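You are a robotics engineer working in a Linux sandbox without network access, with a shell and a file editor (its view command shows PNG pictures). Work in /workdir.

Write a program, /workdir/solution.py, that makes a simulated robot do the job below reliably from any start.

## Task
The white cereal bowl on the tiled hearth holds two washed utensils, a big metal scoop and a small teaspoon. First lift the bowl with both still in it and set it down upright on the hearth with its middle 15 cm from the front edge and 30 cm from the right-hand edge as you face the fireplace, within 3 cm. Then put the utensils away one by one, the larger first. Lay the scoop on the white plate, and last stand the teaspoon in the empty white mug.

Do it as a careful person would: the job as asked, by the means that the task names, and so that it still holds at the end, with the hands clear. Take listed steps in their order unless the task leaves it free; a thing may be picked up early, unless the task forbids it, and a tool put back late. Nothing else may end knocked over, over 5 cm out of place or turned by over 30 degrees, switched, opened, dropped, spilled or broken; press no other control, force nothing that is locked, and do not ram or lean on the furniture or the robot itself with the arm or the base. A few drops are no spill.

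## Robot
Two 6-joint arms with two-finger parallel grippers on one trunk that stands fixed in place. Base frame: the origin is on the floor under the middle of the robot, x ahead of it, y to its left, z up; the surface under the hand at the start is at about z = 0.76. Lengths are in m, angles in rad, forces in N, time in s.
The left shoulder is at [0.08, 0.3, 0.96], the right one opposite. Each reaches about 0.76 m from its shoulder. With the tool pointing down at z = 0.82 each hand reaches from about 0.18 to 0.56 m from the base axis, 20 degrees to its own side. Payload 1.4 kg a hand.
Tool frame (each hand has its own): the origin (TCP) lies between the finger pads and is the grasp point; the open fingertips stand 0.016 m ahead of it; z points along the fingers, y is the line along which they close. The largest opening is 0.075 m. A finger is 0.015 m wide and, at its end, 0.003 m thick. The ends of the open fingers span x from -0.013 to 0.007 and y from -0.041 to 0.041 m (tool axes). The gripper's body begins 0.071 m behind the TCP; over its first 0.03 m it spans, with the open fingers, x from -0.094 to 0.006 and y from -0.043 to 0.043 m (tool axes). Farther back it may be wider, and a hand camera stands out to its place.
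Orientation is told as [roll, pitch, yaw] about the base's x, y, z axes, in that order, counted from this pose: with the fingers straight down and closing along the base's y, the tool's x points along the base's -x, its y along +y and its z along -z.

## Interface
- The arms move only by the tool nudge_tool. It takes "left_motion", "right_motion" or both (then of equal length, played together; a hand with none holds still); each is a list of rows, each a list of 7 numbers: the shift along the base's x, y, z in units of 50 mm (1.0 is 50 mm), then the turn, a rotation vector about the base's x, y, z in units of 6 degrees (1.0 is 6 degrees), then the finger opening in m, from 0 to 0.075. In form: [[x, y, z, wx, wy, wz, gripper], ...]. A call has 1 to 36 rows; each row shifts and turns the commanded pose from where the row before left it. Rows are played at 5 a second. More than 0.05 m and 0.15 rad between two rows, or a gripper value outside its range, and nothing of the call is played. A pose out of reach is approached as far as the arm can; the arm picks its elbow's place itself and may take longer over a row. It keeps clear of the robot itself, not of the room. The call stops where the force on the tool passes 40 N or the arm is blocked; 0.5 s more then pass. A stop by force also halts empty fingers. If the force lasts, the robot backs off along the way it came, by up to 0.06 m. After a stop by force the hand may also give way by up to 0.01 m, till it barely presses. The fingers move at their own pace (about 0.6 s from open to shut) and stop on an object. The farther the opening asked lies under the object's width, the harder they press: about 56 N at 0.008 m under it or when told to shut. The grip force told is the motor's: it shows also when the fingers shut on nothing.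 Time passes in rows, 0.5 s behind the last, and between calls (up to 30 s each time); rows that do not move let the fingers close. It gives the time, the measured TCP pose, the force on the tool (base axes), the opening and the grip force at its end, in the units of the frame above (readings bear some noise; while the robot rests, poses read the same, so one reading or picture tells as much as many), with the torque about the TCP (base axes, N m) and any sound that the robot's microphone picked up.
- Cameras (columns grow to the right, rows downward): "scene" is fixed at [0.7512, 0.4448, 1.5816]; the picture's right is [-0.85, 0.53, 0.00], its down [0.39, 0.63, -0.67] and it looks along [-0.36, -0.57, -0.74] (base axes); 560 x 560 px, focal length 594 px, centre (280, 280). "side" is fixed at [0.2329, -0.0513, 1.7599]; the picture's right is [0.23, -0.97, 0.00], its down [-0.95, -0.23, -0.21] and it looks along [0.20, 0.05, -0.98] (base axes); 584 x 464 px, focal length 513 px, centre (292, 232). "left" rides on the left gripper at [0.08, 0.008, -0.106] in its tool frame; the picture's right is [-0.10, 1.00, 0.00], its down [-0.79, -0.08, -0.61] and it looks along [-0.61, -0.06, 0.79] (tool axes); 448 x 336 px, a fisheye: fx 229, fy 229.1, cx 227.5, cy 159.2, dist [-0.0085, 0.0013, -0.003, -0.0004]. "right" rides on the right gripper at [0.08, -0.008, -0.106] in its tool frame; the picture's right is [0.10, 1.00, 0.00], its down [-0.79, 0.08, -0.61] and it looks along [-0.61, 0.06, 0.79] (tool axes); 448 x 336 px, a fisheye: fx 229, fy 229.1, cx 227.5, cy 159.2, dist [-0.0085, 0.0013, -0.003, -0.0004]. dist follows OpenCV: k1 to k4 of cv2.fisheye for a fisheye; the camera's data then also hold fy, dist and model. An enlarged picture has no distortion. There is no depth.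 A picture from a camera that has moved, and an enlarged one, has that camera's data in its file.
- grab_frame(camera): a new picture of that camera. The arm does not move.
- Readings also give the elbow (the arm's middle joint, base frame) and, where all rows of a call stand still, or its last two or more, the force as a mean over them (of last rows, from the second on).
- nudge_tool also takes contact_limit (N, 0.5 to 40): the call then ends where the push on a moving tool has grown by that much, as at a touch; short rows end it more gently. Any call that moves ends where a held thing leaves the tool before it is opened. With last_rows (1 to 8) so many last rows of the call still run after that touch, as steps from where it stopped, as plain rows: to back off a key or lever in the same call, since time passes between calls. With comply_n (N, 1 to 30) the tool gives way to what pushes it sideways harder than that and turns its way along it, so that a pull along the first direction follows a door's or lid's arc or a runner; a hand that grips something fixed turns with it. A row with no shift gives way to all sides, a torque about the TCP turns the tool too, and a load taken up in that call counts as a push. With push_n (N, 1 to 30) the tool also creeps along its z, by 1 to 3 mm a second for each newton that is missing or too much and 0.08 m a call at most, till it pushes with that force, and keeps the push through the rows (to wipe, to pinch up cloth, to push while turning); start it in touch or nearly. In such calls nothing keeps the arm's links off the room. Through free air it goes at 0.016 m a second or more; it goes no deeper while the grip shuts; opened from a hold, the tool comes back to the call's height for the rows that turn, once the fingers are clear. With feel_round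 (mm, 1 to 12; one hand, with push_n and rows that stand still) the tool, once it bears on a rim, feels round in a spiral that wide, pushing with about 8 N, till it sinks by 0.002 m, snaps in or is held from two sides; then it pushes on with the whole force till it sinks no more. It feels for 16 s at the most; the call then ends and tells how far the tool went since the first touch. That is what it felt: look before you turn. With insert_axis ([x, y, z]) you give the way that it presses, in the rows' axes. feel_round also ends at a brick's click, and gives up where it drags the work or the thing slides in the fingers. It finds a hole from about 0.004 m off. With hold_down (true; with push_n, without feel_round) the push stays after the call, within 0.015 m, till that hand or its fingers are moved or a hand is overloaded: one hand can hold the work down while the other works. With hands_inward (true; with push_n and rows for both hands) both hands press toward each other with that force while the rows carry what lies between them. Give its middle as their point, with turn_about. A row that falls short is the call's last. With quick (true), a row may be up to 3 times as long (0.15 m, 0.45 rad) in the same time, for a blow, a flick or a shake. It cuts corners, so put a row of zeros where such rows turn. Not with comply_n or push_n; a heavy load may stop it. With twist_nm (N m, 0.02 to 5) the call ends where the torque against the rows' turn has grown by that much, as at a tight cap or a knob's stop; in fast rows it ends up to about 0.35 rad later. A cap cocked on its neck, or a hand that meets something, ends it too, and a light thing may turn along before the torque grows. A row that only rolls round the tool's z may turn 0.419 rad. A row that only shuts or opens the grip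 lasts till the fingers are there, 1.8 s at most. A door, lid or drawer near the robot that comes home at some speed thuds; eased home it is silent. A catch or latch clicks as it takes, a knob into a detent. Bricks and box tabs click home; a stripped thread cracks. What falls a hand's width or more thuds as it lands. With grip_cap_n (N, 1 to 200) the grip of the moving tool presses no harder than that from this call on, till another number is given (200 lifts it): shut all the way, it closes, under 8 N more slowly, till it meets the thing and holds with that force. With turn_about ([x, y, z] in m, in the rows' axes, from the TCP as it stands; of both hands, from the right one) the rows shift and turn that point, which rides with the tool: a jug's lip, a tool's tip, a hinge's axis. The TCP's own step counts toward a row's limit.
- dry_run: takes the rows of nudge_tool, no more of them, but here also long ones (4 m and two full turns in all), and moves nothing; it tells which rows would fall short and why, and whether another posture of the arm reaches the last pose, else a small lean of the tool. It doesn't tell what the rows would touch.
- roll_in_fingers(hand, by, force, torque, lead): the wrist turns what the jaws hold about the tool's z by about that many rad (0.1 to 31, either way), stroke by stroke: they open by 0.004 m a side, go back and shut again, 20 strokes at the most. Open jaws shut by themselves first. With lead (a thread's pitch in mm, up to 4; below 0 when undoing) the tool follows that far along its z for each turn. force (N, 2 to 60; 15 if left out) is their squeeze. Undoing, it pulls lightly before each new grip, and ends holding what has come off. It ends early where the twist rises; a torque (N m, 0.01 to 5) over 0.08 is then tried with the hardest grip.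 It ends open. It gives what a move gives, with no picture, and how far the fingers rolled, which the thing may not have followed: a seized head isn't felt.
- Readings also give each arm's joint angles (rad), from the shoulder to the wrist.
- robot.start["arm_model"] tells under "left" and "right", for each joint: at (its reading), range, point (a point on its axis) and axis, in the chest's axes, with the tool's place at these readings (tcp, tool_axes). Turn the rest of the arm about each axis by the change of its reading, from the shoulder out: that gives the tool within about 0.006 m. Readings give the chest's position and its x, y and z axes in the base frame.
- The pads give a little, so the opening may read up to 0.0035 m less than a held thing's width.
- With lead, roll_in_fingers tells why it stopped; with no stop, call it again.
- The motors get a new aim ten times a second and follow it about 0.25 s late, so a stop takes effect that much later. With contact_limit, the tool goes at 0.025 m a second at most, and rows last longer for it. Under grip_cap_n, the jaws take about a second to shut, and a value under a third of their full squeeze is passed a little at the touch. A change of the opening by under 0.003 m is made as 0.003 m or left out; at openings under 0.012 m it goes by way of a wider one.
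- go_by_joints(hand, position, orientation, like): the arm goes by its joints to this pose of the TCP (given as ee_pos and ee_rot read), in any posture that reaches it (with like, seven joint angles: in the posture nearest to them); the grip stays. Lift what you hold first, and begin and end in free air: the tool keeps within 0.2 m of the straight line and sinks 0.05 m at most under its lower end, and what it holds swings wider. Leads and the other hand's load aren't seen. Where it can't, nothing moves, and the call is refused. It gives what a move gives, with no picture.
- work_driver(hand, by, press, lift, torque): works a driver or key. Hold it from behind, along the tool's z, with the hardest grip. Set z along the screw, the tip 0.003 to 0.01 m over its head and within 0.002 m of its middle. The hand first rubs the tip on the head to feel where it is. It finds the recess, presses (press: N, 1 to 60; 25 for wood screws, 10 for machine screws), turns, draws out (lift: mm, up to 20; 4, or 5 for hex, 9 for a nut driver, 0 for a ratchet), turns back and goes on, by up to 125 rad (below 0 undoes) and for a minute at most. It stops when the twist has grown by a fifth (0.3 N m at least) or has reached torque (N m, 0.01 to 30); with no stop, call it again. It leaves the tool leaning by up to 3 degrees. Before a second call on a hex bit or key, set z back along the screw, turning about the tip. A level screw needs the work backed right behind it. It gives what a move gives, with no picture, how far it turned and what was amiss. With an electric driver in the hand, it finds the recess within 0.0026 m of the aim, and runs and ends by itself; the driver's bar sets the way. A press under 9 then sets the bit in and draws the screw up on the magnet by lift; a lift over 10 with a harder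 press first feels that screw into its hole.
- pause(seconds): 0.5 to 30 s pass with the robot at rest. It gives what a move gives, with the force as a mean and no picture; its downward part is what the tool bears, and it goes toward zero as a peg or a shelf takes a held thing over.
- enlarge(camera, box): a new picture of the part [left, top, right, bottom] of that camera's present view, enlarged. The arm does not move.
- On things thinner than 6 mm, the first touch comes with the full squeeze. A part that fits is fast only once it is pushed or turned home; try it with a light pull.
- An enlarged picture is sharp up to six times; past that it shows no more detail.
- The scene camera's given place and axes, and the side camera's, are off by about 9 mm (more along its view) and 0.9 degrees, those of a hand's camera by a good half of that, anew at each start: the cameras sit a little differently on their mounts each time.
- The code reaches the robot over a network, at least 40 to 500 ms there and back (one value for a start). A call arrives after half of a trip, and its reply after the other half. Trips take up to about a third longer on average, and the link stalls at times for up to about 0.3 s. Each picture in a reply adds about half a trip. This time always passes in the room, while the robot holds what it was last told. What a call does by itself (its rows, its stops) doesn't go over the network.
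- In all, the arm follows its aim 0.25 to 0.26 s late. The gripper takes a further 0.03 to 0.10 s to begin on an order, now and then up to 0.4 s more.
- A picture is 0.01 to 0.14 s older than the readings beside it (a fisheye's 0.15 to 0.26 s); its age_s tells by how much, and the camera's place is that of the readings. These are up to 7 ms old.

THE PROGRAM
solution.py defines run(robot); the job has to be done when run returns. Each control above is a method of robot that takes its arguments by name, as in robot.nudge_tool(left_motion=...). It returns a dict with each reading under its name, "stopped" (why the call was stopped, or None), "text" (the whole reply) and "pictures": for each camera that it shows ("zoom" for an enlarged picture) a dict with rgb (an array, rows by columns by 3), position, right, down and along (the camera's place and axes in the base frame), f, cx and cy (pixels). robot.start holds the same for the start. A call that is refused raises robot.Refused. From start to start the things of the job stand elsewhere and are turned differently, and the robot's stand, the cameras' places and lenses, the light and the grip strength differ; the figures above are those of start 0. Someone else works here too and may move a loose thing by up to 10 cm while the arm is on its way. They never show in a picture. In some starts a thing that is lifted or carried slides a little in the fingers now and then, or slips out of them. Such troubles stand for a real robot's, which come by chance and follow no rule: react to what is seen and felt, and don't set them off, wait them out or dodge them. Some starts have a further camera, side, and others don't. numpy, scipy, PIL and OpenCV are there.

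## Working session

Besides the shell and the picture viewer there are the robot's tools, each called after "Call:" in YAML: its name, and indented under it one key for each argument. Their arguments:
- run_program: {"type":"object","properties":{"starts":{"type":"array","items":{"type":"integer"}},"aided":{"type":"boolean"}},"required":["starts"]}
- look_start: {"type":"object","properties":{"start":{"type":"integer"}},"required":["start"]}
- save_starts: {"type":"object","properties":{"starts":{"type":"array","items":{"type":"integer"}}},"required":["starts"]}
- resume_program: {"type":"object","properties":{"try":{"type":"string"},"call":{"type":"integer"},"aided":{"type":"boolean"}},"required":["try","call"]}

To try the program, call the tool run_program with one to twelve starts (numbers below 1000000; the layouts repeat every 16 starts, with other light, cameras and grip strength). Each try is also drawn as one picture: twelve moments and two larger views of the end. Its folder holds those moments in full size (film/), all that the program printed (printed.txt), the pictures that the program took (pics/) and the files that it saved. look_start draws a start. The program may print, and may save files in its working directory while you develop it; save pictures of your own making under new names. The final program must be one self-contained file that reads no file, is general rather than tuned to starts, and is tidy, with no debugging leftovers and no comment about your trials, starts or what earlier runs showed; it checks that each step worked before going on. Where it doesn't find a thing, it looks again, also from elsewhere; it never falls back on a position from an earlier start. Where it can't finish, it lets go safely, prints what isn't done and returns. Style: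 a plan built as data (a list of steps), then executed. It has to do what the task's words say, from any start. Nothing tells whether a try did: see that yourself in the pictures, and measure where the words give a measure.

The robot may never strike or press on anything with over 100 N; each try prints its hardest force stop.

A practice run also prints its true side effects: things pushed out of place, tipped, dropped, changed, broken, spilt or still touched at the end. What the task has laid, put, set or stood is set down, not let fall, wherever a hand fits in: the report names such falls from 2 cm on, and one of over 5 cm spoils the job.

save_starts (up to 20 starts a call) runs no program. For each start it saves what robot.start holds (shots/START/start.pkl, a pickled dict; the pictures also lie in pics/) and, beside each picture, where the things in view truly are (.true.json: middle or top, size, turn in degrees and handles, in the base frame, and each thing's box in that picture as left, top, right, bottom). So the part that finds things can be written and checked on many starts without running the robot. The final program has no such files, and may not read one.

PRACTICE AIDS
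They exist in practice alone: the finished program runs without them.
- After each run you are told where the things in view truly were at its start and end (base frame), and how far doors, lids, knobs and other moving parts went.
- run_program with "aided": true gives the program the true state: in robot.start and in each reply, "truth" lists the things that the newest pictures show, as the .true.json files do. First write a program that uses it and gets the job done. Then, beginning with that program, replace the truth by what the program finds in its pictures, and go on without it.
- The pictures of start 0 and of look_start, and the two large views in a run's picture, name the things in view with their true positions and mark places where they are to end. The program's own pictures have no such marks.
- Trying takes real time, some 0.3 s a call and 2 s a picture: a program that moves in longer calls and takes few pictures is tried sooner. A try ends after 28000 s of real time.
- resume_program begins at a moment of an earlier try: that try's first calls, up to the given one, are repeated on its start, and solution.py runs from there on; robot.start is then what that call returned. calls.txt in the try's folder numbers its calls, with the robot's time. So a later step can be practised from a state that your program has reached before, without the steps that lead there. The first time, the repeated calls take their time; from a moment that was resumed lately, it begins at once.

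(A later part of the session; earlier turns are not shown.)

View /workdir/runs/047_start205/film.png

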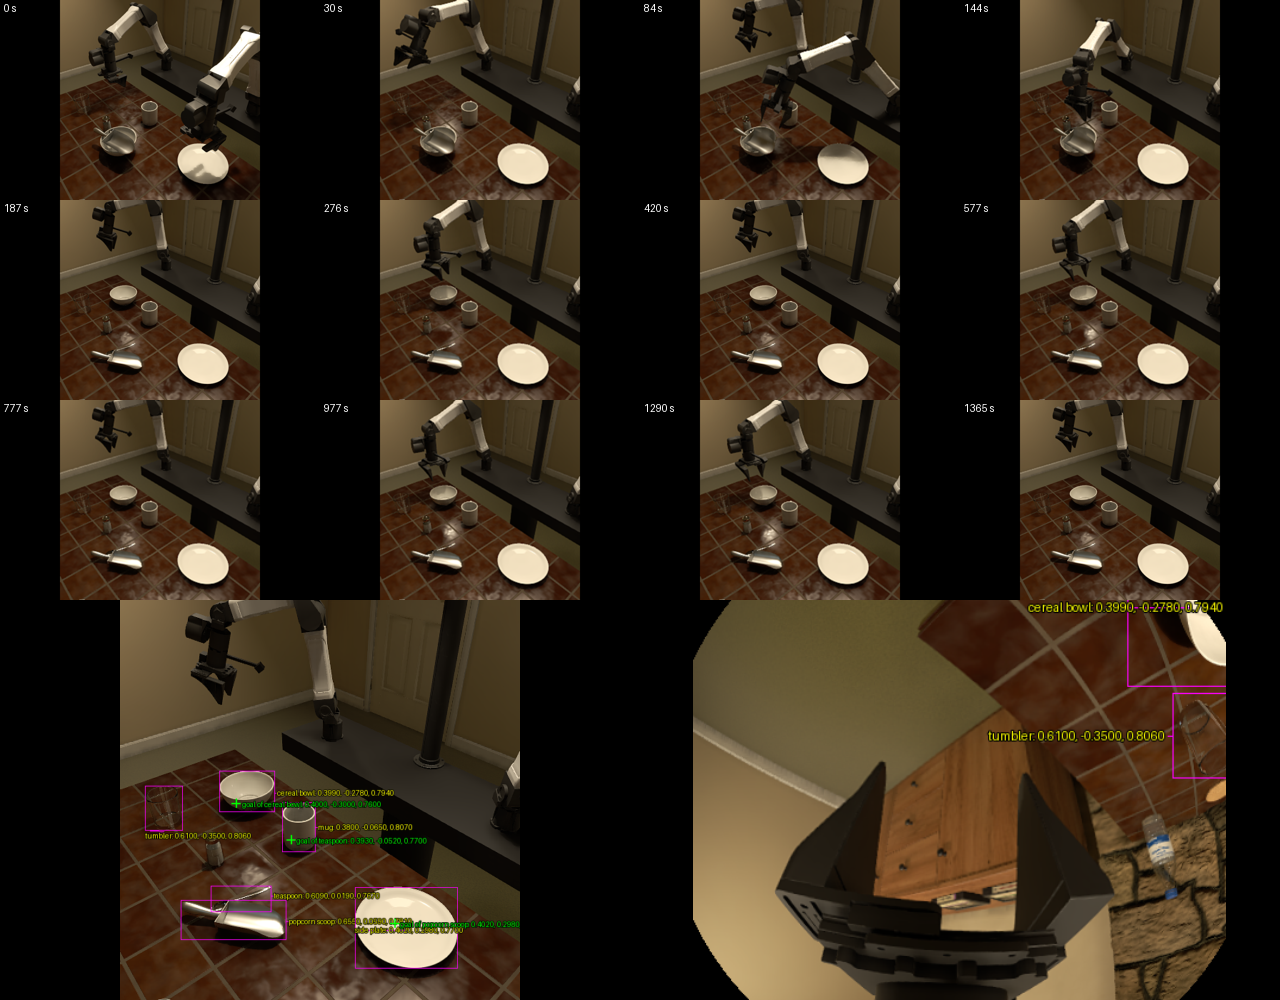

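```bash
cd /workdir; cat src/j_find.py
```

```text
# -------------------------------------------------------------------- finding things by their outlines

TILE_RED = 0.3  # the tiles are redder than this, crockery and steel are not
CROCKERY, UTENSILS, BYSTANDERS = ("plate", "bowl", "mug"), ("scoop", "spoon"), ("shaker", "glass")
FOOT = {"plate": 0.085, "bowl": 0.06, "mug": 0.035, "glass": 0.035, "shaker": 0.02}  # radius kept free of others
SLIDING, SPINNING, LOOSE = np.array([(1, 1, 0, 0, 0, 0), (1, 1, 0, 0, 0, 1), (1, 1, 1, 1, 1, 1)])


@dataclass
class Sighting:
    at: np.ndarray
    score: float
    seen: float  # how much of the outline is in sight, summed over the views
    agrees: float  # how much of that lies on edges
    second: float  # how much of the outline the second-best view bears out

    def beats(self, score, agrees):
        return self.score > score and self.agrees > agrees


def depths(view, things):
    """Distance of the nearest of these things behind every fourth pixel."""
    table = np.full(view.size[::-1] // 4 + 1, 9, np.float32)
    for name, at in things.items():
        points = carry(at, SHAPES[name].surface)
        pixels = view.pixels(points)
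        inside = view.inside(pixels, 0)
        columns, rows = (pixels[inside] / 4).astype(int).T
        np.minimum.at(table, (rows, columns), np.linalg.norm(points[inside] - view.place, axis=1))
    return cv2.morphologyEx(table, cv2.MORPH_OPEN, np.ones((3, 3), np.uint8))


def depth_at(view, table, pixels):
    columns, rows = np.moveaxis((np.clip(pixels, 0, view.size - 1) / 4).astype(int), -1, 0)
    return table[rows, columns]


def outline_in(view, name, poses, every=1):
    """Points, pixels, normals in the picture and seen lengths of a thing's outline, for a stack of poses."""
    points, ways, lengths = SHAPES[name].contour(carry(inverse(poses), view.place[None])[:, 0], every)
    points = carry(poses, points)
    return points, *view.outline(points, ways @ np.swapaxes(poses[:, :3, :3], 1, 2)), lengths


def along_lines(view, pixels, normals, frame, width, period=9):
    """Whether edges run along the lines of a square grid that lies on the hearth in this frame."""
    here, ahead = (carry(inverse(frame), onto_level(view.place, view.rays(part), LEVEL))[:, :2]
                   for part in (pixels, pixels + normals[:, ::-1] * [1, -1]))
    close = np.abs(wrapped(here, period)) < width / 2 + 1.5 * np.linalg.norm(ahead - here, axis=1, keepdims=True)
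    return np.any(close & (np.abs(unit(ahead - here)) < 0.3), 1)


def unexplained_edges(view, things, depth):
    """Pixels and normals of a view's edges, but for the hearth's own, its joints' and those of these things."""
    pixels, normals = view.edges()
    explained = along_lines(view, pixels, normals, view.tiles, GROUT + 0.0024, TILE)
    if view.hearth is not None:
        explained |= along_lines(view, pixels, normals, view.hearth, 0.012)
    explained &= depth_at(view, depth, pixels) > 5
    for name, at in things.items():
        points, own, own_normals, lengths = (part[0] for part in outline_in(view, name, at[None]))
        shows = (lengths > 0) & (np.linalg.norm(points - view.place, axis=1) < depth_at(view, depth, own) + 0.02)
        if shows.any():
            size = view.detail(at[:3, 3])
            distance, nearest = cKDTree(own[shows]).query(pixels, distance_upper_bound=2 + 0.004 * size)
            near = np.flatnonzero(np.isfinite(distance))
            own, own_normals = own[shows][nearest[near]], own_normals[shows][nearest[near]]
            explained[near] |= ((np.abs(np.sum((pixels[near] - own) * own_normals, 1)) < 1 + 0.0012 * size)
                                & (np.abs(np.sum(normals[near] * own_normals, 1)) > 0.93))
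    return pixels[~explained], normals[~explained]


class EdgeTable:
    """For any pixel and direction: how far the nearest edge that runs that way is, and how crowded such edges are."""

    WAYS, SCALE = 12, np.float32([8, 1500])

    def __init__(self, size, pixels, normals):
        self.size, layers = size, []
        for angle in np.arange(self.WAYS) * np.pi / self.WAYS:
            mask = np.zeros(size[::-1], np.uint8)
            columns, rows = pixels[np.abs(normals @ heading(angle)[:2]) > np.cos(16 * DEG)].T
            mask[rows, columns] = 1
            both = cv2.distanceTransform(1 - mask, cv2.DIST_L2, 3), cv2.boxFilter(mask, cv2.CV_32F, (61, 61))
            layers.append(cv2.merge([cv2.convertScaleAbs(part, alpha=k) for part, k in zip(both, self.SCALE.tolist())]))
        self.table = np.concatenate(layers)

    def near(self, pixels, normals):
        way = np.rint(np.arctan2(normals[..., 1], normals[..., 0]) * self.WAYS / np.pi) % self.WAYS
        rows = np.clip(pixels, 0, self.size - 1) + way[..., None] * [0, self.size[1]]
        return np.moveaxis(lookup(self.table, rows) / self.SCALE, -1, 0)


class Matcher:
    """Tells how well one thing, at this or that pose, agrees with a set of views."""

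    def __init__(self, name, views, things, veils=()):
        """The thing can show in front of other things, but not in front of those among veils."""
        self.name, self.shape, self.views = name, SHAPES[name], views
        others = {other: at for other, at in things.items() if other not in (name, "glass")}
        self.depths = [depths(view, others) for view in views]
        self.edges = [EdgeTable(view.size, *unexplained_edges(view, others if name in UTENSILS else {}, depth))
                      for view, depth in zip(views, self.depths)]
        for view, depth in zip(views, self.depths):
            depth[cv2.erode(depths(view, {veil: things[veil] for veil in veils}), None) < 5] = 0

    def redness(self, poses, count=30):
        """In how many views, as a sum of shares, the thing would cover tiles that are in plain sight."""
        points = carry(poses, self.shape.balls[::len(self.shape.balls) // count + 1, :3])
        total = np.zeros(len(poses))
        for view in self.views:
            pixels = view.pixels(points)
            total += np.mean(view.free(pixels) * np.clip((lookup(view.red, pixels) - TILE_RED) / 0.15, 0, 1), -1)
        return total * {"glass": 0, "shaker": 0.3, "spoon": 0.5}.get(self.name, 1)

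    def tally(self, poses, slack, every=1):
        """For each view: the share of the outline in sight, the share on edges, and what chance would give."""
        result = []
        for view, depth, edges in zip(self.views, self.depths, self.edges):
            points, pixels, normals, lengths = outline_in(view, self.name, poses, every)
            far = np.linalg.norm(points - view.place, axis=-1)
            weights = lengths * view.free(pixels) * (far < depth_at(view, depth, pixels) + 0.003) / self.shape.length
            distance, crowding = edges.near(pixels, normals)
            spread = np.hypot(slack * view.focal[0] / far, 0.9)
            hits, chance = np.exp(-0.5 * (distance / spread) ** 2), 1 - np.exp(-2.5 * spread * crowding)
            result.append([np.sum(weights * part, -1) for part in (1, hits, chance)])
        return np.moveaxis(np.array(result), 1, 0)

    def score(self, poses, slack, every=1):
        scores = []
        for part in np.array_split(poses, len(poses) // 500 + 1):
            seen, hits, chance = self.tally(part, slack, every).sum(1)
            scores.append(hits - chance - 0.15 * seen - 0.5 * self.redness(part))
        return np.concatenate(scores)

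    def judge(self, at, doubt):
        tallies = self.tally(at[None], 0.0012)[..., 0]
        seen, hits, chance = tallies.sum(1)
        return Sighting(at, self.score(at[None], 0.0012)[0] - doubt, seen, (hits - chance) / max(seen - chance, 0.05),
                        np.sort(np.r_[0, tallies[1] - tallies[2]])[-2])

    def best(self, poses, freedom, doubt=lambda poses: 0, keep=96):
        """Improve the most promising of these poses, ever more exactly and ever fewer of them."""
        rng = np.random.default_rng(0)
        middle = pose(np.eye(3), self.shape.middle)
        extent = np.ptp(self.shape.surface, axis=0) / 2
        scale = np.r_[1, 1, 1, 1.3 / np.sqrt(np.sum(extent ** 2) - extent ** 2)] * freedom
        marks = self.shape.middle + np.diag(extent)[:1 + 2 * (self.name in UTENSILS)] * freedom[5]

        def varied(poses, steps):
            return poses @ nudged(middle, steps * scale) @ inverse(middle)

        def value(poses, slack, pieces):
            return self.score(poses, slack, len(self.shape.outline) // pieces + 1) - doubt(poses)

        def distinct(poses, values, count, apart):
            poses = poses[np.argsort(-values)[:count * 30]]
            places = np.c_[carry(poses, marks).reshape(len(poses), -1), poses[:, :3, 3]]
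            alike = cKDTree(places).query_pairs(apart, output_type="ndarray")
            return np.delete(poses, alike[:, 1], 0)[:count]

        values = self.score(poses, 0.003, len(self.shape.outline) // 50 + 1)
        for stride, slack in ((0.005, 0.003), (0.004, 0.0025), (0.003, 0.002), (0.002, 0.0015)):
            poses, keep = distinct(poses, values, keep, 2.5 * stride), max(keep // 2, 3)
            for _ in range(4 if freedom[3] else 2):
                steps = rng.normal(size=(len(poses), 24, 6)) * stride * rng.uniform(0.2, 1.2, (len(poses), 24, 1))
                tries = varied(poses[:, None], steps * (np.arange(24) > 0)[:, None])
                values = value(tries.reshape(-1, 4, 4), slack, 60).reshape(len(poses), -1)
                poses, values = tries[np.arange(len(poses)), values.argmax(1)], values.max(1)
        found = []
        for at in distinct(poses, values, 3, 0.005):
            for slack in (0.002, 0.001):
                step, top = climb(lambda steps: value(varied(at, steps), slack, 200), np.zeros(6), [slack] * 6,
                                  rounds=6 if freedom[3] else 3, crowd=64)
                at = varied(at, step)
            found.append((top, at))
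        at = max(found, key=lambda pair: pair[0])[1]
        return self.judge(at, np.sum(doubt(at[None])))


def lying_poses(name, things, middle, radius, seed, count=6000):
    """Random poses in which a utensil could lie, with its middle within radius."""
    rng = np.random.default_rng(seed)
    shape = SHAPES[name]
    places = middle + heading(rng.uniform(0, 2 * np.pi, count)) * radius * np.sqrt(rng.uniform(size=(count, 1)))
    kind = rng.uniform(size=count)
    roll = np.where(kind < 0.25, rng.uniform(0, 2 * np.pi, count), rng.normal(0, 0.3, count) + np.pi * (kind > 0.8))
    spin, roll = turn(rng.uniform(0, 2 * np.pi, (count, 1)) * UP), turn(roll[:, None] * [1, 0, 0])
    cover = shape.balls[::len(shape.balls) // 24 + 1, :3]
    best = pose(spin, places + UP)
    for pitch in np.array([0, 5, -5, 11, -11, 18, -18, 26, -26, 35, -35, 45, -45]) * DEG:
        poses = pose(spin @ turn(np.array([0, pitch, 0])) @ roll, places)
        points = carry(poses, cover - shape.middle)
        poses[:, 2, 3] += np.max(ground(points, things, 0.01) - points[..., 2], -1) + rng.normal(0, 0.002, count)
        best = np.where(poses[:, 2:3, 3:] < best[:, 2:3, 3:], poses, best)
    return best @ pose(np.eye(3), -shape.middle)


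def unrest(name, things, hearth):
    """How far a utensil floats, sinks into something, stands on edge or end, or lies off the hearth."""
    def doubt(poses):
        points = carry(poses, SHAPES[name].balls[:, :3])
        floats = np.min(points[..., 2] - ground(points, things, 0.012), -1) - 0.008
        sinks = np.max(ground(points, things) - points[..., 2], -1) - 0.008
        in_mug = np.linalg.norm((points - things["mug"][:3, 3]) / [0.033, 0.033, 0.09], 8, axis=-1).min(-1) < 1
        outside = 0 if hearth is None else 0.025 - carry(inverse(hearth), points.mean(1))[:, :2].min(1)
        steep = np.maximum(np.abs(poses[:, 2, :2]) - [0.66, 0.6], 0) @ [2, 0.6]
        return 12 * np.maximum(np.maximum(floats, sinks), 0) + 20 * np.maximum(outside, 0) + 0.2 * in_mug + steep
    return doubt


def find_standing(name, views, things, middle, half):
    """The best place on the hearth for a piece of crockery or the glass, within half of middle."""
    matcher = Matcher(name, views, things)
    spin = np.arctan2(*things[name][1::-1, 0]) if name in things else 0
    poses = pose(turn(spin * UP), level_grid(middle, half, 0.007, LEVEL).reshape(-1, 3))
    crowding = np.zeros(len(poses))
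    for other, at in things.items():
        if other != name and other not in UTENSILS:
            crowding += 9 * (np.linalg.norm(poses[:, :2, 3] - at[:2, 3], axis=1) < FOOT[name] + FOOT[other])
    unlikely = crowding + matcher.redness(poses, 8)
    sighting = matcher.best(poses[unlikely < unlikely.min() + 0.8], SLIDING, keep=16 if half > 0.03 else 3)
    if name == "mug" and half > 0.03:
        spins = turn(np.arange(0, 360, 8)[:, None] * DEG * UP)
        sighting = matcher.best(pose(spins, sighting.at[:3, 3]), SPINNING, keep=4)
    return sighting


def find_fallen(name, views, things, middle, half):
    """The best pose for a bowl that has had a fall: upright, or tipped onto its wall."""
    upright = find_standing(name, views, things, middle, max(half, 0.08))
    tilts = turn(heading(SPINS)[:, None] * 48 * DEG)
    places = level_grid(upright.at[:3, 3], 0.07, 0.007, LEVEL).reshape(-1, 3)
    poses = pose(tilts, places + rested(pose(tilts, LEVEL * UP), name, {})[..., :3, 3] - LEVEL * UP)

    def doubt(poses):
        return 12 * np.maximum(np.abs(rested(poses, name, {})[:, 2, 3] - poses[:, 2, 3]) - 0.003, 0)

    tipped = Matcher(name, views, things).best(poses.reshape(-1, 4, 4), LOOSE, doubt, keep=24)
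    return tipped if tipped.at[2, 2] < 0.93 and tipped.score > 1.1 * upright.score + 0.02 else upright


def find_lying(name, views, things, middle, radius):
    """The best resting pose for a utensil within radius of middle, unless it plainly lies as it did."""
    veils = ["scoop"] if name == "spoon" and "scoop" in things else []  # its gleams look like a teaspoon
    matcher, doubt, poses = Matcher(name, views, things, veils), unrest(name, things, views[0].hearth), []
    if name in things:
        steps = np.random.default_rng(0).normal(size=(2000, 6)) * [0.005, 0.005, 0.005, 0.06, 0.06, 0.06]
        sighting = matcher.best(nudged(things[name], steps), LOOSE, doubt, keep=12)
        if sighting.beats(0.3, 0.68):
            return sighting
        poses = [sighting.at[None]]
    poses += [lying_poses(name, things, middle, radius, seed) for seed in range(int(200 * radius))]
    return matcher.best(np.concatenate(poses), LOOSE, doubt)


def find_held(name, views, things, tool, held):
    """The best pose for a thing in the fingers, which may have swung or slid from held (in the tool frame)."""
    rng = np.random.default_rng(0)
    count, loose = (20000, 1) if name in UTENSILS else (2000, 0.35)
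    steps = rng.normal(size=(count, 6)) * [0.005, 0.003, 0.005, 0.12 * loose, 0.3 * loose, 0.15 * loose]
    play = {"spoon": (0.006, 0, 0, 1.2, 0, 0), "scoop": (0.006, 0, 0, 0.25, 0, 0)}  # along and round the handle
    own = rng.normal(size=(count, 6)) * play.get(name, 0)
    expected = tool @ held
    poses = tool @ nudged(np.eye(4), steps) @ held @ nudged(np.eye(4), own)
    poses[0] = expected
    pinch = carry(inverse(held), np.zeros((1, 3))) * ((1, 0, 0) if name in UTENSILS else 1)

    def doubt(poses):
        slid = np.linalg.norm(carry(poses, pinch) - carry(expected, pinch), axis=-1)[:, 0]
        swung = np.linalg.norm(poses[:, :3, 0] - expected[:3, 0], axis=1)
        off_pads = SHAPES[name].distance(np.eye(4), (inverse(poses) @ tool)[:, :3, 3]) - 0.017
        askew = np.abs(poses[:, :3, 0] @ tool[:3, 1]) - 0.04 if name in UTENSILS else 0
        return (np.interp(slid, [0.003, 0.008, 0.1], [0, 0.03, 0.22]) + 40 * np.maximum(off_pads, 0) + 0.12 * swung
                + 0.6 * np.maximum(askew, 0) + 0.02 * sizes(step_between(expected, poses))[:, 1])

    return Matcher(name, views, things).best(poses, LOOSE, doubt, keep=64 if name in UTENSILS else 8)


def find_in_mug(views, things):
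    """The best pose for the teaspoon with its tip on the mug's bottom."""
    rng = np.random.default_rng(0)
    count, mug = 20000, things["mug"][:3, 3]
    tips = mug + 0.009 * UP + heading(rng.uniform(0, 2 * np.pi, count)) * rng.uniform(0, 0.032, (count, 1))
    leaning = rng.uniform(0, 0.06, (count, 1)).clip(0, 0.033)  # free, or on the rim
    rims = mug + 0.095 * UP + heading(rng.uniform(0, 2 * np.pi, count)) * leaning
    down = unit(tips - rims)
    across = unit(np.cross(down, heading(rng.uniform(0, 2 * np.pi, count))))
    poses = pose(np.stack([down, across, np.cross(down, across)], -1), tips - 0.07 * down)

    def doubt(poses):
        x, y, z = (carry(poses, np.array([[0.07, 0, 0]]))[:, 0] - mug).T
        return 12 * (np.maximum(np.hypot(x, y) - 0.036, 0) + np.maximum(np.abs(z - 0.009) - 0.006, 0))

    return Matcher("spoon", views, things).best(poses, LOOSE, doubt, keep=32)


def place_on_things(view, things):
    """The pose, near the view's own, from which the crockery's outlines best fit the picture; None if none does."""
    matchers = [Matcher(name, [view], things) for name in CROCKERY if name in things]
    spread = np.repeat([0.003, 0.012], 3)

    def score(steps, slack):
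        moves = view.pose @ inverse(nudged(view.pose, steps))
        fit = sum(matcher.score(moves @ things[matcher.name], slack, 2) for matcher in matchers)
        return fit - 0.006 * np.sum((steps / spread) ** 2, 1)

    step = np.zeros(6)
    for slack in (0.003, 0.0015, 0.001):
        step, top = climb(lambda steps: score(steps, slack), step, spread * slack / 0.003)
    return nudged(view.pose, step) if top > 0.08 else None
```

```bash
cd /workdir; cat src/i_sight.py; cat src/h_grasps.py
```

```text
# -------------------------------------------------------------------------------- cameras on the tiles

def same_tiles(tiles, other):
    """The frame on the joints of tiles that lies nearest to other."""
    relative = inverse(tiles) @ other
    quarters = np.round(np.arctan2(relative[1, 0], relative[0, 0]) / (np.pi / 2))
    return tiles @ pose(turn(quarters * np.pi / 2 * UP), np.round(relative[:3, 3] / TILE) * TILE)


class Sight:
    """Takes pictures and finds each camera's true pose from the joints between the tiles."""

    def __init__(self, robot, arms):
        self.robot, self.arms = robot, arms
        self.fixed, self.latest = {}, {}
        self.tiles = self.hearth = None

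    def anchor(self, pictures):
        """Lay out the tiles where the fixed cameras, on the mean, see them. False if none of them does."""
        found = {}
        for name in pictures.keys() - self.arms.keys():
            view = View(pictures[name])
            tiles = guess_tiles(view, np.array([0.55, 0, LEVEL]))
            at, count, _ = fit_to_tiles(view, tiles, view.told, (0.02, 0.03))
            if count > 50:
                found[name] = tiles, at
        if not found:
            return False
        first = found[min(found)][0]
        self.tiles = nudged(first, np.mean([step_between(first, same_tiles(t, first)) for t, _ in found.values()], 0))
        self.fixed = {name: same_tiles(self.tiles, t) @ inverse(t) @ at for name, (t, at) in sorted(found.items())}
        return True

    def fresh_pictures(self):
        names = self.robot.start["pictures"].keys() - self.arms.keys()
        return {name: self.robot.grab_frame(camera=name)["pictures"][name] for name in names}

    def _place_hand(self, view, arm):
        """Find a hand's camera on the tiles and teach the arm; where that fails, go by the arm."""
        expected, doubt = arm.camera, arm.doubt()
        spread = (0.004 + 0.25 * doubt, 0.012 + doubt + 0.01 * bool(arm.load))
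        fits = [fit_to_tiles(view, self.tiles, expected, spread)]
        if doubt > 0.012:
            pivot = carry(expected, 0.13 * UP[None])[0]
            starts = search_tiles(view, self.tiles, expected, pivot, min(2.5 * doubt, 8.4 * DEG))
            fits += [fit_to_tiles(view, self.tiles, start, spread) for start in starts]
        else:  # a wide search can take a gleam for a joint
            fits.append(fit_to_tiles(view, self.tiles, expected, spread, (0.006, 0.004)))
        fits = [fit for fit in fits if fit[1] >= (30 if doubt > 0.012 else 20)
                and np.all(np.abs(step_between(expected, fit[0])) < 3 * np.repeat(spread, 3))]
        view.placed = bool(fits)
        if fits:
            at, _, information = max(
                fits, key=lambda fit: fit[1] * (10 - np.linalg.norm((fit[0] - expected)[:3, 3]) / spread[0]))
            arm.learn(at, information)
        view.pose = at if fits else arm.camera

    def mask(self, view):
        """Mark what the arms hide; for a hand's camera, its own hand is where that picture was taken."""
        balls = []
        for side, arm in self.arms.items():
            if side == view.camera:
                own = arm.balls(view.pose @ inverse(arm.mount) @ arm.fingers, arm.width) + [0, 0, 0, 0.001]
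                balls.append(own[np.linalg.norm(own[:, :3] - view.place, axis=1) > own[:, 3] + 0.03])
            else:
                balls.append(arm.balls(arm.tool, arm.width) + [0, 0, 0, 0.004])
        offsets, radii = np.concatenate(balls)[:, :3] - view.place, np.concatenate(balls)[:, 3]
        cosines = np.sqrt(np.maximum(1 - radii ** 2 / np.sum(offsets ** 2, 1), 0))
        rays = view.rays(np.stack(np.meshgrid(*(np.arange(0, n, 4.0) + 1.5 for n in view.size)), -1))
        covered = (rays @ unit(offsets).T > cosines).any(-1)
        view.hidden = cv2.resize(covered.astype(np.float32), None, fx=4, fy=4)[:view.size[1], :view.size[0]]
        view.tiles, view.hearth = self.tiles, self.hearth
        return view

    def view(self, camera, picture=None):
        view = View(picture or self.robot.grab_frame(camera=camera)["pictures"][camera], camera)
        if camera in self.fixed:
            view.pose, self.latest[camera] = self.fixed[camera], view
        else:
            self._place_hand(view, self.arms[camera])
        return self.mask(view)

    def overview(self):
        return [self.view(camera) for camera in self.fixed]

    def close_ups(self, middle, radius):
        """Sharper pictures of a ball-shaped part of the room, from the fixed cameras that have it in view."""
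        views = []
        for camera, whole in self.latest.items():
            pixel = whole.pixels(middle)
            if whole.inside(pixel, -10):
                half = np.clip(radius * whole.detail(middle), whole.size[0] / 12, whole.size.min() / 2 - 1)
                pixel = np.clip(pixel, half, whole.size - half)
                box = [int(value) for value in np.r_[pixel - half, pixel + half]]
                view = View(self.robot.enlarge(camera=camera, box=box)["pictures"]["zoom"], camera)
                view.pose = whole.pose @ inverse(whole.told) @ view.told
                views.append(self.mask(view))
        return views

# --------------------------------------------------------------- ways to hold things and put them down

BOWL_RADIUS, BOWL_HEIGHT, WALL_SLOPE = 0.0735, 0.068, 21 * DEG
GOAL = np.array([0.15, 0.30, 0])  # from the front edge, from the right-hand edge
STANDOFF, FINGERTIP = 0.06, np.array([[0, 0, 0.0125]])
UPSIDE_DOWN = 5  # the cost of laying a utensil down on its hollow
ROUNDABOUT = 8  # the cost of a utensil that no hand can put away in one go
MAKESHIFT = 10  # the cost of a place that is kept back for a thing that has shifted in the fingers


def frames(y, z, place):
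    return pose(np.stack([np.cross(y, z), y, z], -1), place)


def rim_grasps():
    """Pinches on the bowl's wall, all round the rim, more or less slanted along it; and their costs.

    Where the fingers lie nearly along the rim, or their broad side dips onto it, the pads bear badly.
    """
    around, slant, flip = combinations(np.arange(0, 360, 10) * DEG, np.arange(-80, 81, 10) * DEG, [1, -1]).T
    normal = heading(around) * np.cos(WALL_SLOPE) - UP * np.sin(WALL_SLOPE)
    down = -heading(around) * np.sin(WALL_SLOPE) - UP * np.cos(WALL_SLOPE)
    along = np.einsum("nij,nj->ni", turn(normal * slant[:, None]), down)
    place = heading(around) * BOWL_RADIUS + UP * BOWL_HEIGHT + 0.011 * down
    grasps = frames(normal * flip[:, None], along, place) @ pose(np.eye(3), (0.005, 0, 0))
    return grasps, slant ** 2 + 25 * np.maximum(np.abs(slant) - 50 * DEG, 0) + 15 * np.maximum(grasps[:, 2, 0], 0)


def handle_grasps(stations, leans, rolls, shallow):
    """Pinches across a handle that runs along x, leaning along it and rolled round it; their costs and rolls.

    The shallow ones, with the very fingertips, are for a handle that lies close over something.
    """
    choices = combinations(stations, np.array(leans) * DEG, np.array(rolls) * DEG, [1, -1], [0, shallow])
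    x, lean, roll, flip, back = choices[(choices[:, 4] == 0) | (np.abs(choices[:, 1]) < 45 * DEG)].T
    axes = turn(roll[:, None] * [1, 0, 0]) @ turn(lean[:, None] * [0, 1, 0])
    place = x[:, None] * [1, 0, 0] + back[:, None] * axes[:, :, 2]
    costs = 0.3 * lean ** 2 + 20 * np.abs(x - stations[0]) + 1.2 * (back > 0)
    return frames(axes[:, :, 1] * flip[:, None], -axes[:, :, 2], place), costs, roll


def scoop_grasps():
    grasps, costs, roll = handle_grasps([0.045, 0.055, 0.065], range(-60, 71, 10), range(-180, 180, 15), 0.006)
    return grasps, costs + 0.2 * np.minimum(np.abs(roll), 1.5)


def wall_grasps():
    """Pinches on the scoop's side walls, for when its handle is out of reach."""
    grasps, costs, roll = handle_grasps([-0.04, -0.07, -0.1], range(-70, 71, 10), [-45, -30, -15, 15, 30, 45], 0.004)
    return shifted(grasps, 0.012 * UP - np.outer(np.sign(roll), [0, 0.036, 0])), costs + roll ** 2


def spoon_grasps(*stations):
    rolls = [r + side for side in (0, 180) for r in range(-45, 46, 15)]
    grasps, costs, roll = handle_grasps(stations, range(-70, 71, 10), rolls, FINGERTIP[0, 2])
    return shifted(grasps, 0.003 * UP), costs + 2 * np.sin(roll) ** 2


SPINS = np.arange(-180, 180, 15) * DEG


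def rested(poses, name, things):
    """The poses moved up or down till the thing just touches what is under it."""
    surface = SHAPES[name].surface
    points = carry(poses, surface[::len(surface) // 400 + 1])
    others = {other: at for other, at in things.items() if other != name}
    return shifted(poses, (ground(points, others, 0.003) - points[..., 2]).max(-1)[..., None] * UP)


def varied(name, things, poses, costs, rolls, shorts, surcharge):
    """These places at rest on what is under them; also rolled round x, or a little short of rest."""
    roll, short = combinations(rolls, shorts).T[..., None]
    poses = rested(poses @ pose(turn(roll * [DEG, 0, 0]), np.zeros(3))[:, None], name, things)
    costs = costs + UPSIDE_DOWN * np.abs(roll) / 180 + surcharge * ((roll % 180 > 0) | (short > 0))
    return shifted(poses, short[..., None] * UP).reshape(-1, 4, 4), (costs + (70 + 23 * surcharge) * short).ravel()


def any_side_up(name, things, poses, costs):
    rolls = {"scoop": [0, 15, -15, 30, -30, 150, -150, 180], "spoon": range(-135, 181, 45)}.get(name, [0])
    return varied(name, things, poses, costs, rolls, [0, 0.011] if name in UTENSILS else [0], MAKESHIFT)


def laid(name, room, support, dips, offsets):
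    """A utensil on a piece of crockery: with any heading, dipping and set off along its x."""
    spin, dip, offset = combinations(SPINS, np.array(dips) * DEG, offsets).T
    poses = pose(turn(spin[:, None] * UP) @ turn(dip[:, None] * [0, 1, 0]),
                 room.things[support][:3, 3] + heading(spin) * offset[:, None])
    return any_side_up(name, room.things, poses, 8 * (dip - dip[0]) ** 2 + 10 * np.abs(offset - offset[0]))


def bowl_at_goal(room):
    return room.hearth @ pose(turn(SPINS[:, None] * UP), GOAL), np.zeros(len(SPINS))


def scoop_on_plate(room):
    return laid("scoop", room, "plate", [0, -6, -14], [0.035, 0.045, 0.025])


def scoop_in_bowl(room):
    return laid("scoop", room, "bowl", [0, -6], [0.045])


def spoon_in_bowl(room):
    return laid("spoon", room, "bowl", [27], [-0.022])


def spoon_in_mug(room):
    """The teaspoon on its tip, upright or leaning toward the rim; if the hand needs room, just off the bottom."""
    choices = combinations(SPINS, np.array([0, 14, 23, 31]) * DEG, SPINS[::3], [0, 0.006, 0.012])
    spin, lean, toward, short = choices[(choices[:, 1] > 0) | (choices[:, 2] == SPINS[0])].T
    axes = turn(heading(toward) * lean[:, None]) @ turn(spin[:, None] * UP) @ turn(np.array([0, np.pi / 2, 0]))
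    tips = room.things["mug"][:3, 3] + axes[:, :, 0] * [0.043, 0.043, 0] + (0.009 + short[:, None]) * UP
    costs = 2 * lean + 200 * short + MAKESHIFT * ((lean > 15 * DEG) | (short > 0)) + 20 * np.maximum(lean - 0.3, 0)
    return pose(axes, tips - 0.07 * axes[:, :, 0]), costs


def free_places(room, name):
    """Clear places on the hearth, the best of them where both arms get at them."""
    x, y, spin = combinations(np.arange(0.35, 0.8, 0.05), np.arange(-0.4, 0.41, 0.05), SPINS[::2]).T
    poses = rested(pose(turn(spin[:, None] * UP), np.c_[x, y, 0 * x]), name, {})
    inside = carry(inverse(room.hearth) @ poses, SHAPES[name].balls[:, :3])[..., :2].min((1, 2)) > 0.02
    gaps = room.having(**{name: None}).load_gaps(poses, {name: np.eye(4)}, floor=False)
    costs = 3 * np.hypot(x - 0.5, y) + 30 * np.maximum(0.05 - gaps, 0) + BARRED * (~inside | (gaps < 0.012))
    best = np.argsort(costs)[:min(200, np.sum(costs < BARRED))]
    return any_side_up(name, {}, poses[best], costs[best])


@dataclass
class Errand:
    """How one thing is taken and where it goes."""
    thing: str
    grasps: tuple  # poses of the tool in the thing's frame, and their costs
    places: Callable  # gives poses for the thing in a room, and their costs
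    opening: float  # of the fingers, coming and going
    thinnest: float  # fingers that shut farther than this have no good hold
    rise: float  # straight up after the grasp
    descent: float  # straight down at the place
    onto: str = None  # the crockery that takes it
    riders: tuple = ()
    slack: float = 1.0  # room to spare in a plan, so that it outlasts a closer look

    def aside(self):
        """The same thing, put down wherever there is room."""
        return replace(self, places=lambda room: free_places(room, self.thing), descent=0.03, onto=None)


BOWL = Errand("bowl", rim_grasps(), bowl_at_goal, 0.04, 0.0065, 0.03, 0.03, riders=("scoop", "spoon"))
SCOOP = Errand("scoop", scoop_grasps(), scoop_on_plate, 0.045, 0.008, 0.045, 0.04, onto="plate")
SPOON = Errand("spoon", spoon_grasps(-0.045, -0.035, -0.053), spoon_in_mug, 0.03, -1, 0.045, 0.105, onto="mug")
SCOOP_TO_BOWL = replace(SCOOP, places=scoop_in_bowl, onto="bowl")
SPOON_TO_BOWL = replace(SPOON, places=spoon_in_bowl, descent=0.05, onto="bowl")
LAST_RESORT = {"scoop": dict(grasps=wall_grasps(), opening=0.026, thinnest=-1),
               "spoon": dict(grasps=spoon_grasps(-0.02, -0.035, -0.005, 0.01, 0.022), opening=0.02)}


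def backed_off(tools, distance):
    """The poses drawn back along the fingers and upward, in the plane between the pads."""
    upward = UP - tools[..., 2:3, 1] * tools[..., :3, 1]
    return shifted(tools, unit(upward - tools[..., :3, 2]) * distance)


def handling_costs(arm, room, errand, tools, lift):
    """How awkward it is to have the hand at these poses, to draw it back and to lift it; inf where it can't be."""
    flat = tools.reshape(-1, 4, 4)
    costs = np.full(len(flat), np.inf)
    margins = arm.link.joints(flat)[1]
    left = np.flatnonzero((margins > -0.8) & (flat[:, 2, 2] < 0.35))
    margins, gaps = np.ones(len(flat)), np.ones(len(flat))
    checks = [(0, 0), (0, lift), (STANDOFF, 0), (0.015, 0), (0.035, 0), (0, lift / 2)]
    for back, up in checks[:3]:
        margins[left] = np.minimum(margins[left], arm.margin(shifted(backed_off(flat[left], back), up * UP)))
        left = left[margins[left] > 0.08 * errand.slack]
    for back, up in checks:
        if len(left):
            way = shifted(backed_off(flat[left], back), up * UP)
            around = room.having(**dict.fromkeys((errand.thing,) + errand.riders)) if up else room
            gaps[left] = np.minimum(gaps[left], around.arm_gaps(arm, way, errand.opening))
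            left = left[gaps[left] > 0.004 * errand.slack]
    costs[left] = 3 * np.maximum(0.35 - margins[left], 0) + np.interp(gaps[left], [0, 0.004, 0.014], [12, 0.8, 0])
    return costs.reshape(tools.shape[:-2])


@dataclass
class Way:
    """One way to run an errand."""
    cost: float
    arm: Arm
    grasp: np.ndarray
    place: np.ndarray


def best_ways(arm, room, errand, grasps, grasp_costs, places, place_costs, each=False):
    """The cheapest pairs of a grasp and a place, cheapest first; with each, the cheapest pair for each place."""
    without = room.having(**dict.fromkeys((errand.thing,) + errand.riders))
    before, _ = arm.link.joints(room.things[errand.thing] @ grasps)
    tools = places[:, None] @ grasps
    after, margins = arm.link.joints(tools)
    bounds = grasp_costs + place_costs[:, None] + 0.06 * np.abs(after - before).sum(-1)
    bounds[margins < -0.8] = np.inf
    costs = np.full(bounds.shape, np.inf)
    while True:
        bounds[bounds >= (costs.min(1, keepdims=True) if each else costs.min() + 0.15)] = np.inf
        batch = np.argsort(bounds, axis=None)[:min(600, np.isfinite(bounds).sum())]
        if not len(batch):
            break
        batch = np.unravel_index(batch, bounds.shape)
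        costs[batch] = bounds[batch] + handling_costs(arm, without, errand, tools[batch], errand.descent)
        bounds[batch] = np.inf
    pairs = zip(range(len(costs)), costs.argmin(1)) if each else \
        zip(*np.unravel_index(np.argsort(costs, axis=None)[:12], costs.shape))
    return [Way(costs[p, g], arm, grasps[g], places[p]) for p, g in pairs if np.isfinite(costs[p, g])]


def apart(a, b):
    """How far poses lie apart; a turn counts by what it moves 0.1 m away."""
    return sizes(step_between(a, b)) @ [1, 0.1]


def all_ways(arms, room, errand, places=None, each=False, near=None):
    """Ways to take a thing from where it is to one of the places, cheapest first; near is a wished-for grasp."""
    grasps, grasp_costs = errand.grasps
    tools, ways = room.things[errand.thing] @ grasps, []
    places, place_costs = places or errand.places(room)
    places = places[place_costs < MAKESHIFT], place_costs[place_costs < MAKESHIFT]
    grasp_costs = grasp_costs + 1.5 * (1 + tools[:, 2, 2]) ** 2 + (0 if near is None else 25 * apart(near, tools))
    grasp_costs += sum(0.7 * (apart(failed, tools) < 0.035) for failed in room.failed_grasps)
    if errand.thing == "spoon" and room.middle("spoon")[2] < LEVEL + 0.012:  # the handle's end lies flat on the tiles
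        grasp_costs += 70 * np.maximum(-0.035 - carry(grasps, FINGERTIP)[:, 0, 0], 0)
    for arm in arms:
        costs = grasp_costs + handling_costs(arm, room, errand, tools, errand.rise)
        if errand.thing == "bowl":
            costs += 12 * np.maximum(sizes(arm.sag(tools, {"bowl": inverse(grasps)}))[:, 1] - 0.11, 0)
        ok = np.flatnonzero(np.isfinite(costs))
        if len(ok) and len(places[0]):
            ways += best_ways(arm, room, errand, grasps[ok], costs[ok], *places, each=each)
    return sorted(ways, key=lambda way: way.cost)


def after_errand(room, errand, place):
    """The room once the thing is at place, and what rides in it too."""
    move = place @ inverse(room.things[errand.thing])
    return room.having(**{name: move @ room.things[name] for name in (errand.thing,) + errand.riders
                          if name in room.things})


def halfway(arms, first, errand):
    """The errand first, with its best places, either side up, rated by how well errand can be run from them."""
    def places(room):
        poses, costs = first.places(room)
        later, order = np.full(len(costs), MAKESHIFT, float), np.argsort(costs)
        for k in {*order[:36], *order[costs[order] >= UPSIDE_DOWN][:24]}:
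            ways = all_ways(arms, room.having(**{errand.thing: poses[k]}), errand)
            later[k] = min(ways[0].cost, 3) if ways else MAKESHIFT
        good, costs = later < MAKESHIFT, costs + later
        if first.thing == "spoon" and first.onto is None and good.any():
            more = varied("spoon", {}, poses[good], costs[good], [0, 45, -45], [0, 0.008, 0.015], 0)
            return np.r_[poses, more[0]], np.r_[costs, more[1]]
        return poses, costs
    return replace(first, places=places)


def anyhow(errand):
    """The utensil taken wherever the fingers get at it, and laid on the hearth as well as that allows."""
    def places(room):
        poses, costs = free_places(room, errand.thing)
        return poses, costs / 3
    return replace(errand.aside(), places=places, **LAST_RESORT[errand.thing])


def out_of_reach(arms, room, errand):
    tools = room.things[errand.thing] @ errand.grasps[0]
    return all(np.isinf(handling_costs(arm, room, errand, tools, errand.rise)).all() for arm in arms)


def awkwardness(arms, room):
    """How awkward it is to put away the utensils that lie in the bowl."""
    cost = 0
    for errand in (SCOOP, SPOON):
        if room.within(errand.thing, "bowl"):
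            ways = all_ways(arms, room, errand)
            cost += min(ways[0].cost, ROUNDABOUT - 2) if ways else ROUNDABOUT + 4 * (errand is SCOOP)
            if not ways and out_of_reach(arms, room, errand):
                cost += 2 + 5 * out_of_reach(arms, room, anyhow(errand))
            room = room.having(**{errand.thing: None})
    return cost


def prospects(arms, room):
    """For each heading of the bowl at its goal, how awkward the rest is then."""
    costs = [awkwardness(arms, after_errand(room, BOWL, place)) for place in bowl_at_goal(room)[0]]
    return (costs + np.maximum(np.roll(costs, 1), np.roll(costs, -1))) / 2  # the utensils may shift on the way


def turning_costs(angles):
    """A hand turns the bowl by about a right angle at a time."""
    return 4 * np.ceil(np.abs(angles) / (95 * DEG)) + np.abs(angles)
```

```bash
cd /workdir; ls; nproc; grep -l "bowl is out of the fingers" runs/*/printed.txt | tr '\n' ' '; echo; ls runs | wc -l; tail -1 runs/047_start205/log.txt
```

```text
build.py
core.py
dbg.py
dbgmix.py
dev.py
ed.py
ev.sh
exp.py
exp1.py
exp2.py
exp3.py
exp3_body.py
exp4.py
exp4_body.py
exp_block.py
exp_body.py
exp_grasp.py
exp_resume.py
final_046.py
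hand_loc.pkl
lg.sh
mont.py
pics
runs
scoopfit.pkl
shapeviews.pkl
shots
show.py
solution.py
src
src_014
src_030
src_040
src_043
src_045
src_046
start0
t_aw.py
t_balls.py
t_balls2.py
t_bg.py
t_bring.py
t_cal.py
t_choose.py
t_clut.py
t_det.py
t_edge.py
t_fall.py
t_far.py
t_feas.py
t_feas2.py
t_find.py
t_find2.py
t_fing.py
t_fing2.py
t_fit.py
t_glass.py
t_grid.py
t_h2.py
t_hand.py
t_he.py
t_hearth.py
t_held.py
t_held2.py
t_kin.py
t_lag.py
t_lag2.py
t_list.py
t_mem.py
t_mk.py
t_model.py
t_mug.py
t_neck.py
t_neck2.py
t_out.py
t_pl.py
t_plan.py
t_pose.py
t_prof.py
t_q.py
t_re.py
t_routes.py
t_sagopt.py
t_salt.py
t_shape.py
t_shape2.py
t_show.py
t_sight.py
t_sp.py
t_stat.py
t_stiff.py
t_sv.py
t_tab.py
t_turn.py
t_v.py
t_veil.py
t_w.py
t_x.py
v
2
runs/023_start6/printed.txt runs/027_start17/printed.txt runs/039_start115/printed.txt runs/043_start147/printed.txt runs/044_start99/printed.txt runs/045_start115/printed.txt runs/046_start205/printed.txt runs/047_start205/printed.txt 
144
[281 t=1365] END pics 174 cpu 938.572330996 MB 395
```

```bash
cd /workdir; cat dev.py | head -60; echo ----; cat t_re.py; echo ---; cat ed.py; for r in 023_start6 027_start17 039_start115 043_start147 044_start99 045_start115; do echo == $r; grep -B14 -m1 "bowl is out of the fingers" runs/$r/log.txt | grep "play\|STOP\|fingers\|held" | cut -c1-170; done
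```

```text
import pickle, json, glob, numpy as np, cv2, os
def shot(s): return pickle.load(open(f'/workdir/shots/{s}/start.pkl','rb'))
def truth(s):
    T={}
    for f in glob.glob(f'/workdir/shots/{s}/pics/000_*.true.json'):
        for t in json.load(open(f))['things']: T[t['name']]=t
    return T
def hearth_true(T):
    t=T['hearth front strip']; a=np.radians(t['yaw']+90)
    u=np.array([np.cos(a),np.sin(a)]); v=np.array([-u[1],u[0]])
    o=np.array(t['top'][:2])-0.145*u-0.95*v
    return o,a
def loadpic(path):
    path=path[:-4] if path.endswith('.png') else path
    d=json.load(open(path+'.json'))
    for k in ('position','right','down','along','dist'):
        if k in d: d[k]=np.array(d[k])
    d['rgb']=cv2.imread(path+'.png')[...,::-1].copy()
    return d
def proj(p,X):
    c=(X-p['position'])@np.array([p['right'],p['down'],p['along']]).T
    if 'dist' in p:
        r=np.hypot(c[...,0],c[...,1])+1e-12; th=np.arctan2(r,c[...,2]); k=p['dist']
        td=th*(1+k[0]*th**2+k[1]*th**4+k[2]*th**6+k[3]*th**8)
        return np.stack([p['cx']+p['f']*td*c[...,0]/r,p['cy']+p['fy']*td*c[...,1]/r],-1)
    z=np.maximum(c[...,2],1e-3)
    return np.stack([p['cx']+p['f']*c[...,0]/z,p['cy']+p['f']*c[...,1]/z],-1)

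def true_tiles(s):
    import core as C
    o,a=hearth_true(truth(s)); H=C.pose(C.turn(a*C.UP),[o[0],o[1],0.76]); return H@C.pose(np.eye(3),[0.1125,0.1055,0])
def loc_fixed(pic,G):
    import core as C
    v=C.View(pic); g=C.guess_tiles(v,np.array([0.55,0,0.76]))
    P,n,I=C.fit_to_tiles(v,g,v.told,(0.02,0.03))
    rel=C.inverse(G)@g; a=np.round(np.arctan2(rel[1,0],rel[0,0])/(np.pi/2))*np.pi/2
    T=G@C.pose(C.turn(a*C.UP),np.round(rel[:3,3]/C.TILE)*C.TILE)
    v.pose=T@C.inverse(g)@P; return v
def loc_hand(pic,G):
    import core as C
    v=C.View(pic); piv=v.place+0.13*v.told[:3,2]
    c=[C.fit_to_tiles(v,G,p,(0.015,0.05)) for p in C.search_tiles(v,G,v.told,piv,8.4*C.DEG)]
    P,n,I=max(c,key=lambda x:x[1]*(np.linalg.norm(x[0][:3,3]-v.told[:3,3])<0.05)); v.pose=P; v.n=n; return v
def zoom_of(z,v):
    import core as C
    w=C.View(z); w.pose=v.pose@C.inverse(v.told)@w.told; return w
def upright(v,X,half,size=600):
    """virtual upright camera aimed at X"""
    import core as C
    z=C.unit(X-v.place); x=C.unit(np.cross(z,C.UP)); y=np.cross(z,x)
    f=size/2*np.linalg.norm(X-v.place)/half
    pic=dict(rgb=np.zeros((size,size,3)),right=x,down=y,along=z,position=v.place,f=f,cx=size/2,cy=size/2)
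    w=C.View(pic); g=np.stack(np.meshgrid(np.arange(size),np.arange(size)),-1).astype(float)
    px=v.pixels(w.place+w.rays(g)); pic['rgb']=C.lookup(v.rgb,px)*v.inside(px,0)[...,None]
    return C.View(pic)
def bgr(v,g=0.7): return np.clip(255*(v.rgb[...,::-1]/255.)**g,0,255).astype(np.uint8).copy()
def dots(im,v,X,col=(0,255,0),r=1):
    for p in v.pixels(np.asarray(X).reshape(-1,3)):
        if np.all(np.abs(p)<5000): cv2.circle(im,(int(round(p[0]*8)),int(round(p[1]*8))),int(r*8),col,-1,cv2.LINE_AA,3)
def ticks(im,step=50):
----
"""t_re.py RUN [fn] [name]: redo the logged sightings with the present code"""
from dev import *; import core; from core import *; import sys,time
NAMES=dict(bowl='cereal bowl',scoop='popcorn scoop',spoon='teaspoon',mug='mug',plate='side plate',glass='tumbler',shaker='salt shaker')
def err(name,at,e):
    W=e['W']; t=e['truth'].get(NAMES[name])
    if W is None or t is None: return ''
    c=carry(W,np.array([t['centre']]))[0]; m=carry(at,SHAPES[name].middle[None])[0]
    yaw=wrapped(np.arctan2(at[1,0],at[0,0])-np.arctan2(W[1,0],W[0,0])-t['yaw']*DEG)/DEG
    return '(%.0f %.0f %.0f)'%tuple((m-c)*1000)+(f' yaw{yaw:.0f} up{at[2,2]:.2f}' if name in ('scoop','spoon') else '')
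def redo(L,e,nosid=False):
    fn=getattr(core,e['tag']); vs=[v for v in L.views(e) if not(nosid and v.camera=='side')]
    return fn(*(() if e['tag']=='find_in_mug' else (e['name'],)),vs,e['things'],*(e['args'][:2] if e['tag']=='find_lying' else e['args']))
if __name__=='__main__':
    fn,name=sys.argv[1:3]
    for run in sys.argv[3:]:
        run,_,ks=run.partition(':'); L=Log(run)
        for k,e in enumerate(L.log):
            if e['tag'].startswith('find_') and fn in e['tag'] and name in e['name'] and (not ks or str(k) in ks.split(',')):
                t=time.time(); r=redo(L,e); 
                print(run,k,e['tag'][5:],e['name'],'was %.2f %.2f %.2f'%e['result'],err(e['name'],e['at'],e),'| now %.2f %.2f %.2f'%(r.score,r.seen,r.agrees),err(e['name'],r.at,e),f'{time.time()-t:.1f}s',flush=True)
---
def sub(f,a,b):
    f='/workdir/src/'+f; s=open(f).read(); assert s.count(a)==1,(f,a,s.count(a)); open(f,'w').write(s.replace(a,b))
def between(f,a,b,new):
    f='/workdir/src/'+f; s=open(f).read(); assert s.count(a)==1,(f,a,s.count(a)); i=s.index(a); j=s.index(b,i) if b else len(s); open(f,'w').write(s[:i]+new+s[j:])
== 023_start6
[67 t=174]    #66 find_held bowl v[25, 26, 24] sc0.19 seen0.69 ag0.66 2nd0.16 (0.687 -0.025 0.767 hd-0 dip1 up1.00) ERR(-4 1 3) 
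[68 t=182]   STOP stopped in row 8 (right hand): the held thing left the tool; the commanded pose is now the measured one
[69 t=183]   play 21 tool [ 0.606 -0.042  0.924] F [2.9 2.1 1.1] w0.0000 lag [0.001 0.001]
[69 t=183]   ! TROUBLE in look_round the bowl is out of the fingers
== 027_start17
[39 t=107]    #36 find_held bowl v[18, 19, 17] sc0.33 seen0.85 ag0.65 2nd0.13 (0.667 0.103 0.790 hd-2 dip-2 up0.99) ERR(-4 -2 -1) 
[40 t=117]   STOP stopped in row 11 (left hand): the held thing left the tool; the commanded pose is now the measured one
[41 t=118]   play 36 tool [0.561 0.031 0.916] F [-0.8 -0.6 -0.4] w0.0000 lag [0. 0.]
[41 t=118]   ! TROUBLE in look_round the bowl is out of the fingers
== 039_start115
[99 t=342]   fingers 0.0 w0.0098
[100 t=346]   STOP stopped in row 17 (right hand): the held thing left the tool; the commanded pose is now the measured one
[101 t=347]   play 24 tool [0.64  0.004 0.885] F [0.9 0.5 0.2] w0.0000 lag [0. 0.]
[101 t=347]  ! TROUBLE in take the bowl is out of the fingers
== 043_start147
[34 t=107]   fingers 0.0 w0.0132
[35 t=112]   STOP stopped in row 24 (left hand): the held thing left the tool; the commanded pose is now the measured one
[36 t=113]   play 27 tool [0.769 0.296 0.891] F [-0.1 -0.8 -0.1] w0.0000 lag [0.002 0.007]
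[36 t=113]  ! TROUBLE in take the bowl is out of the fingers
== 044_start99
[34 t=99]   fingers 0.0 w0.0134
[35 t=104]   STOP stopped in row 21 (left hand): the held thing left the tool; the commanded pose is now the measured one
[36 t=105]   play 27 tool [0.763 0.295 0.889] F [ 0.6  0.3 -0.4] w0.0000 lag [0.    0.001]
[36 t=105]  ! TROUBLE in take the bowl is out of the fingers
== 045_start115
[34 t=111]    #37 find_held bowl v[14, 13] sc0.09 seen0.42 ag0.49 2nd0.07 (0.738 0.366 0.787 hd2 dip-0 up1.00) ERR(-0 -5 1) 
[35 t=121]   STOP stopped in row 28 (left hand): the held thing left the tool; the commanded pose is now the measured one
[36 t=122]   play 28 tool [0.65  0.21  0.883] F [ 0.   0.1 -0.4] w0.0000 lag [0. 0.]
[36 t=122]   ! TROUBLE in look_round the bowl is out of the fingers
```

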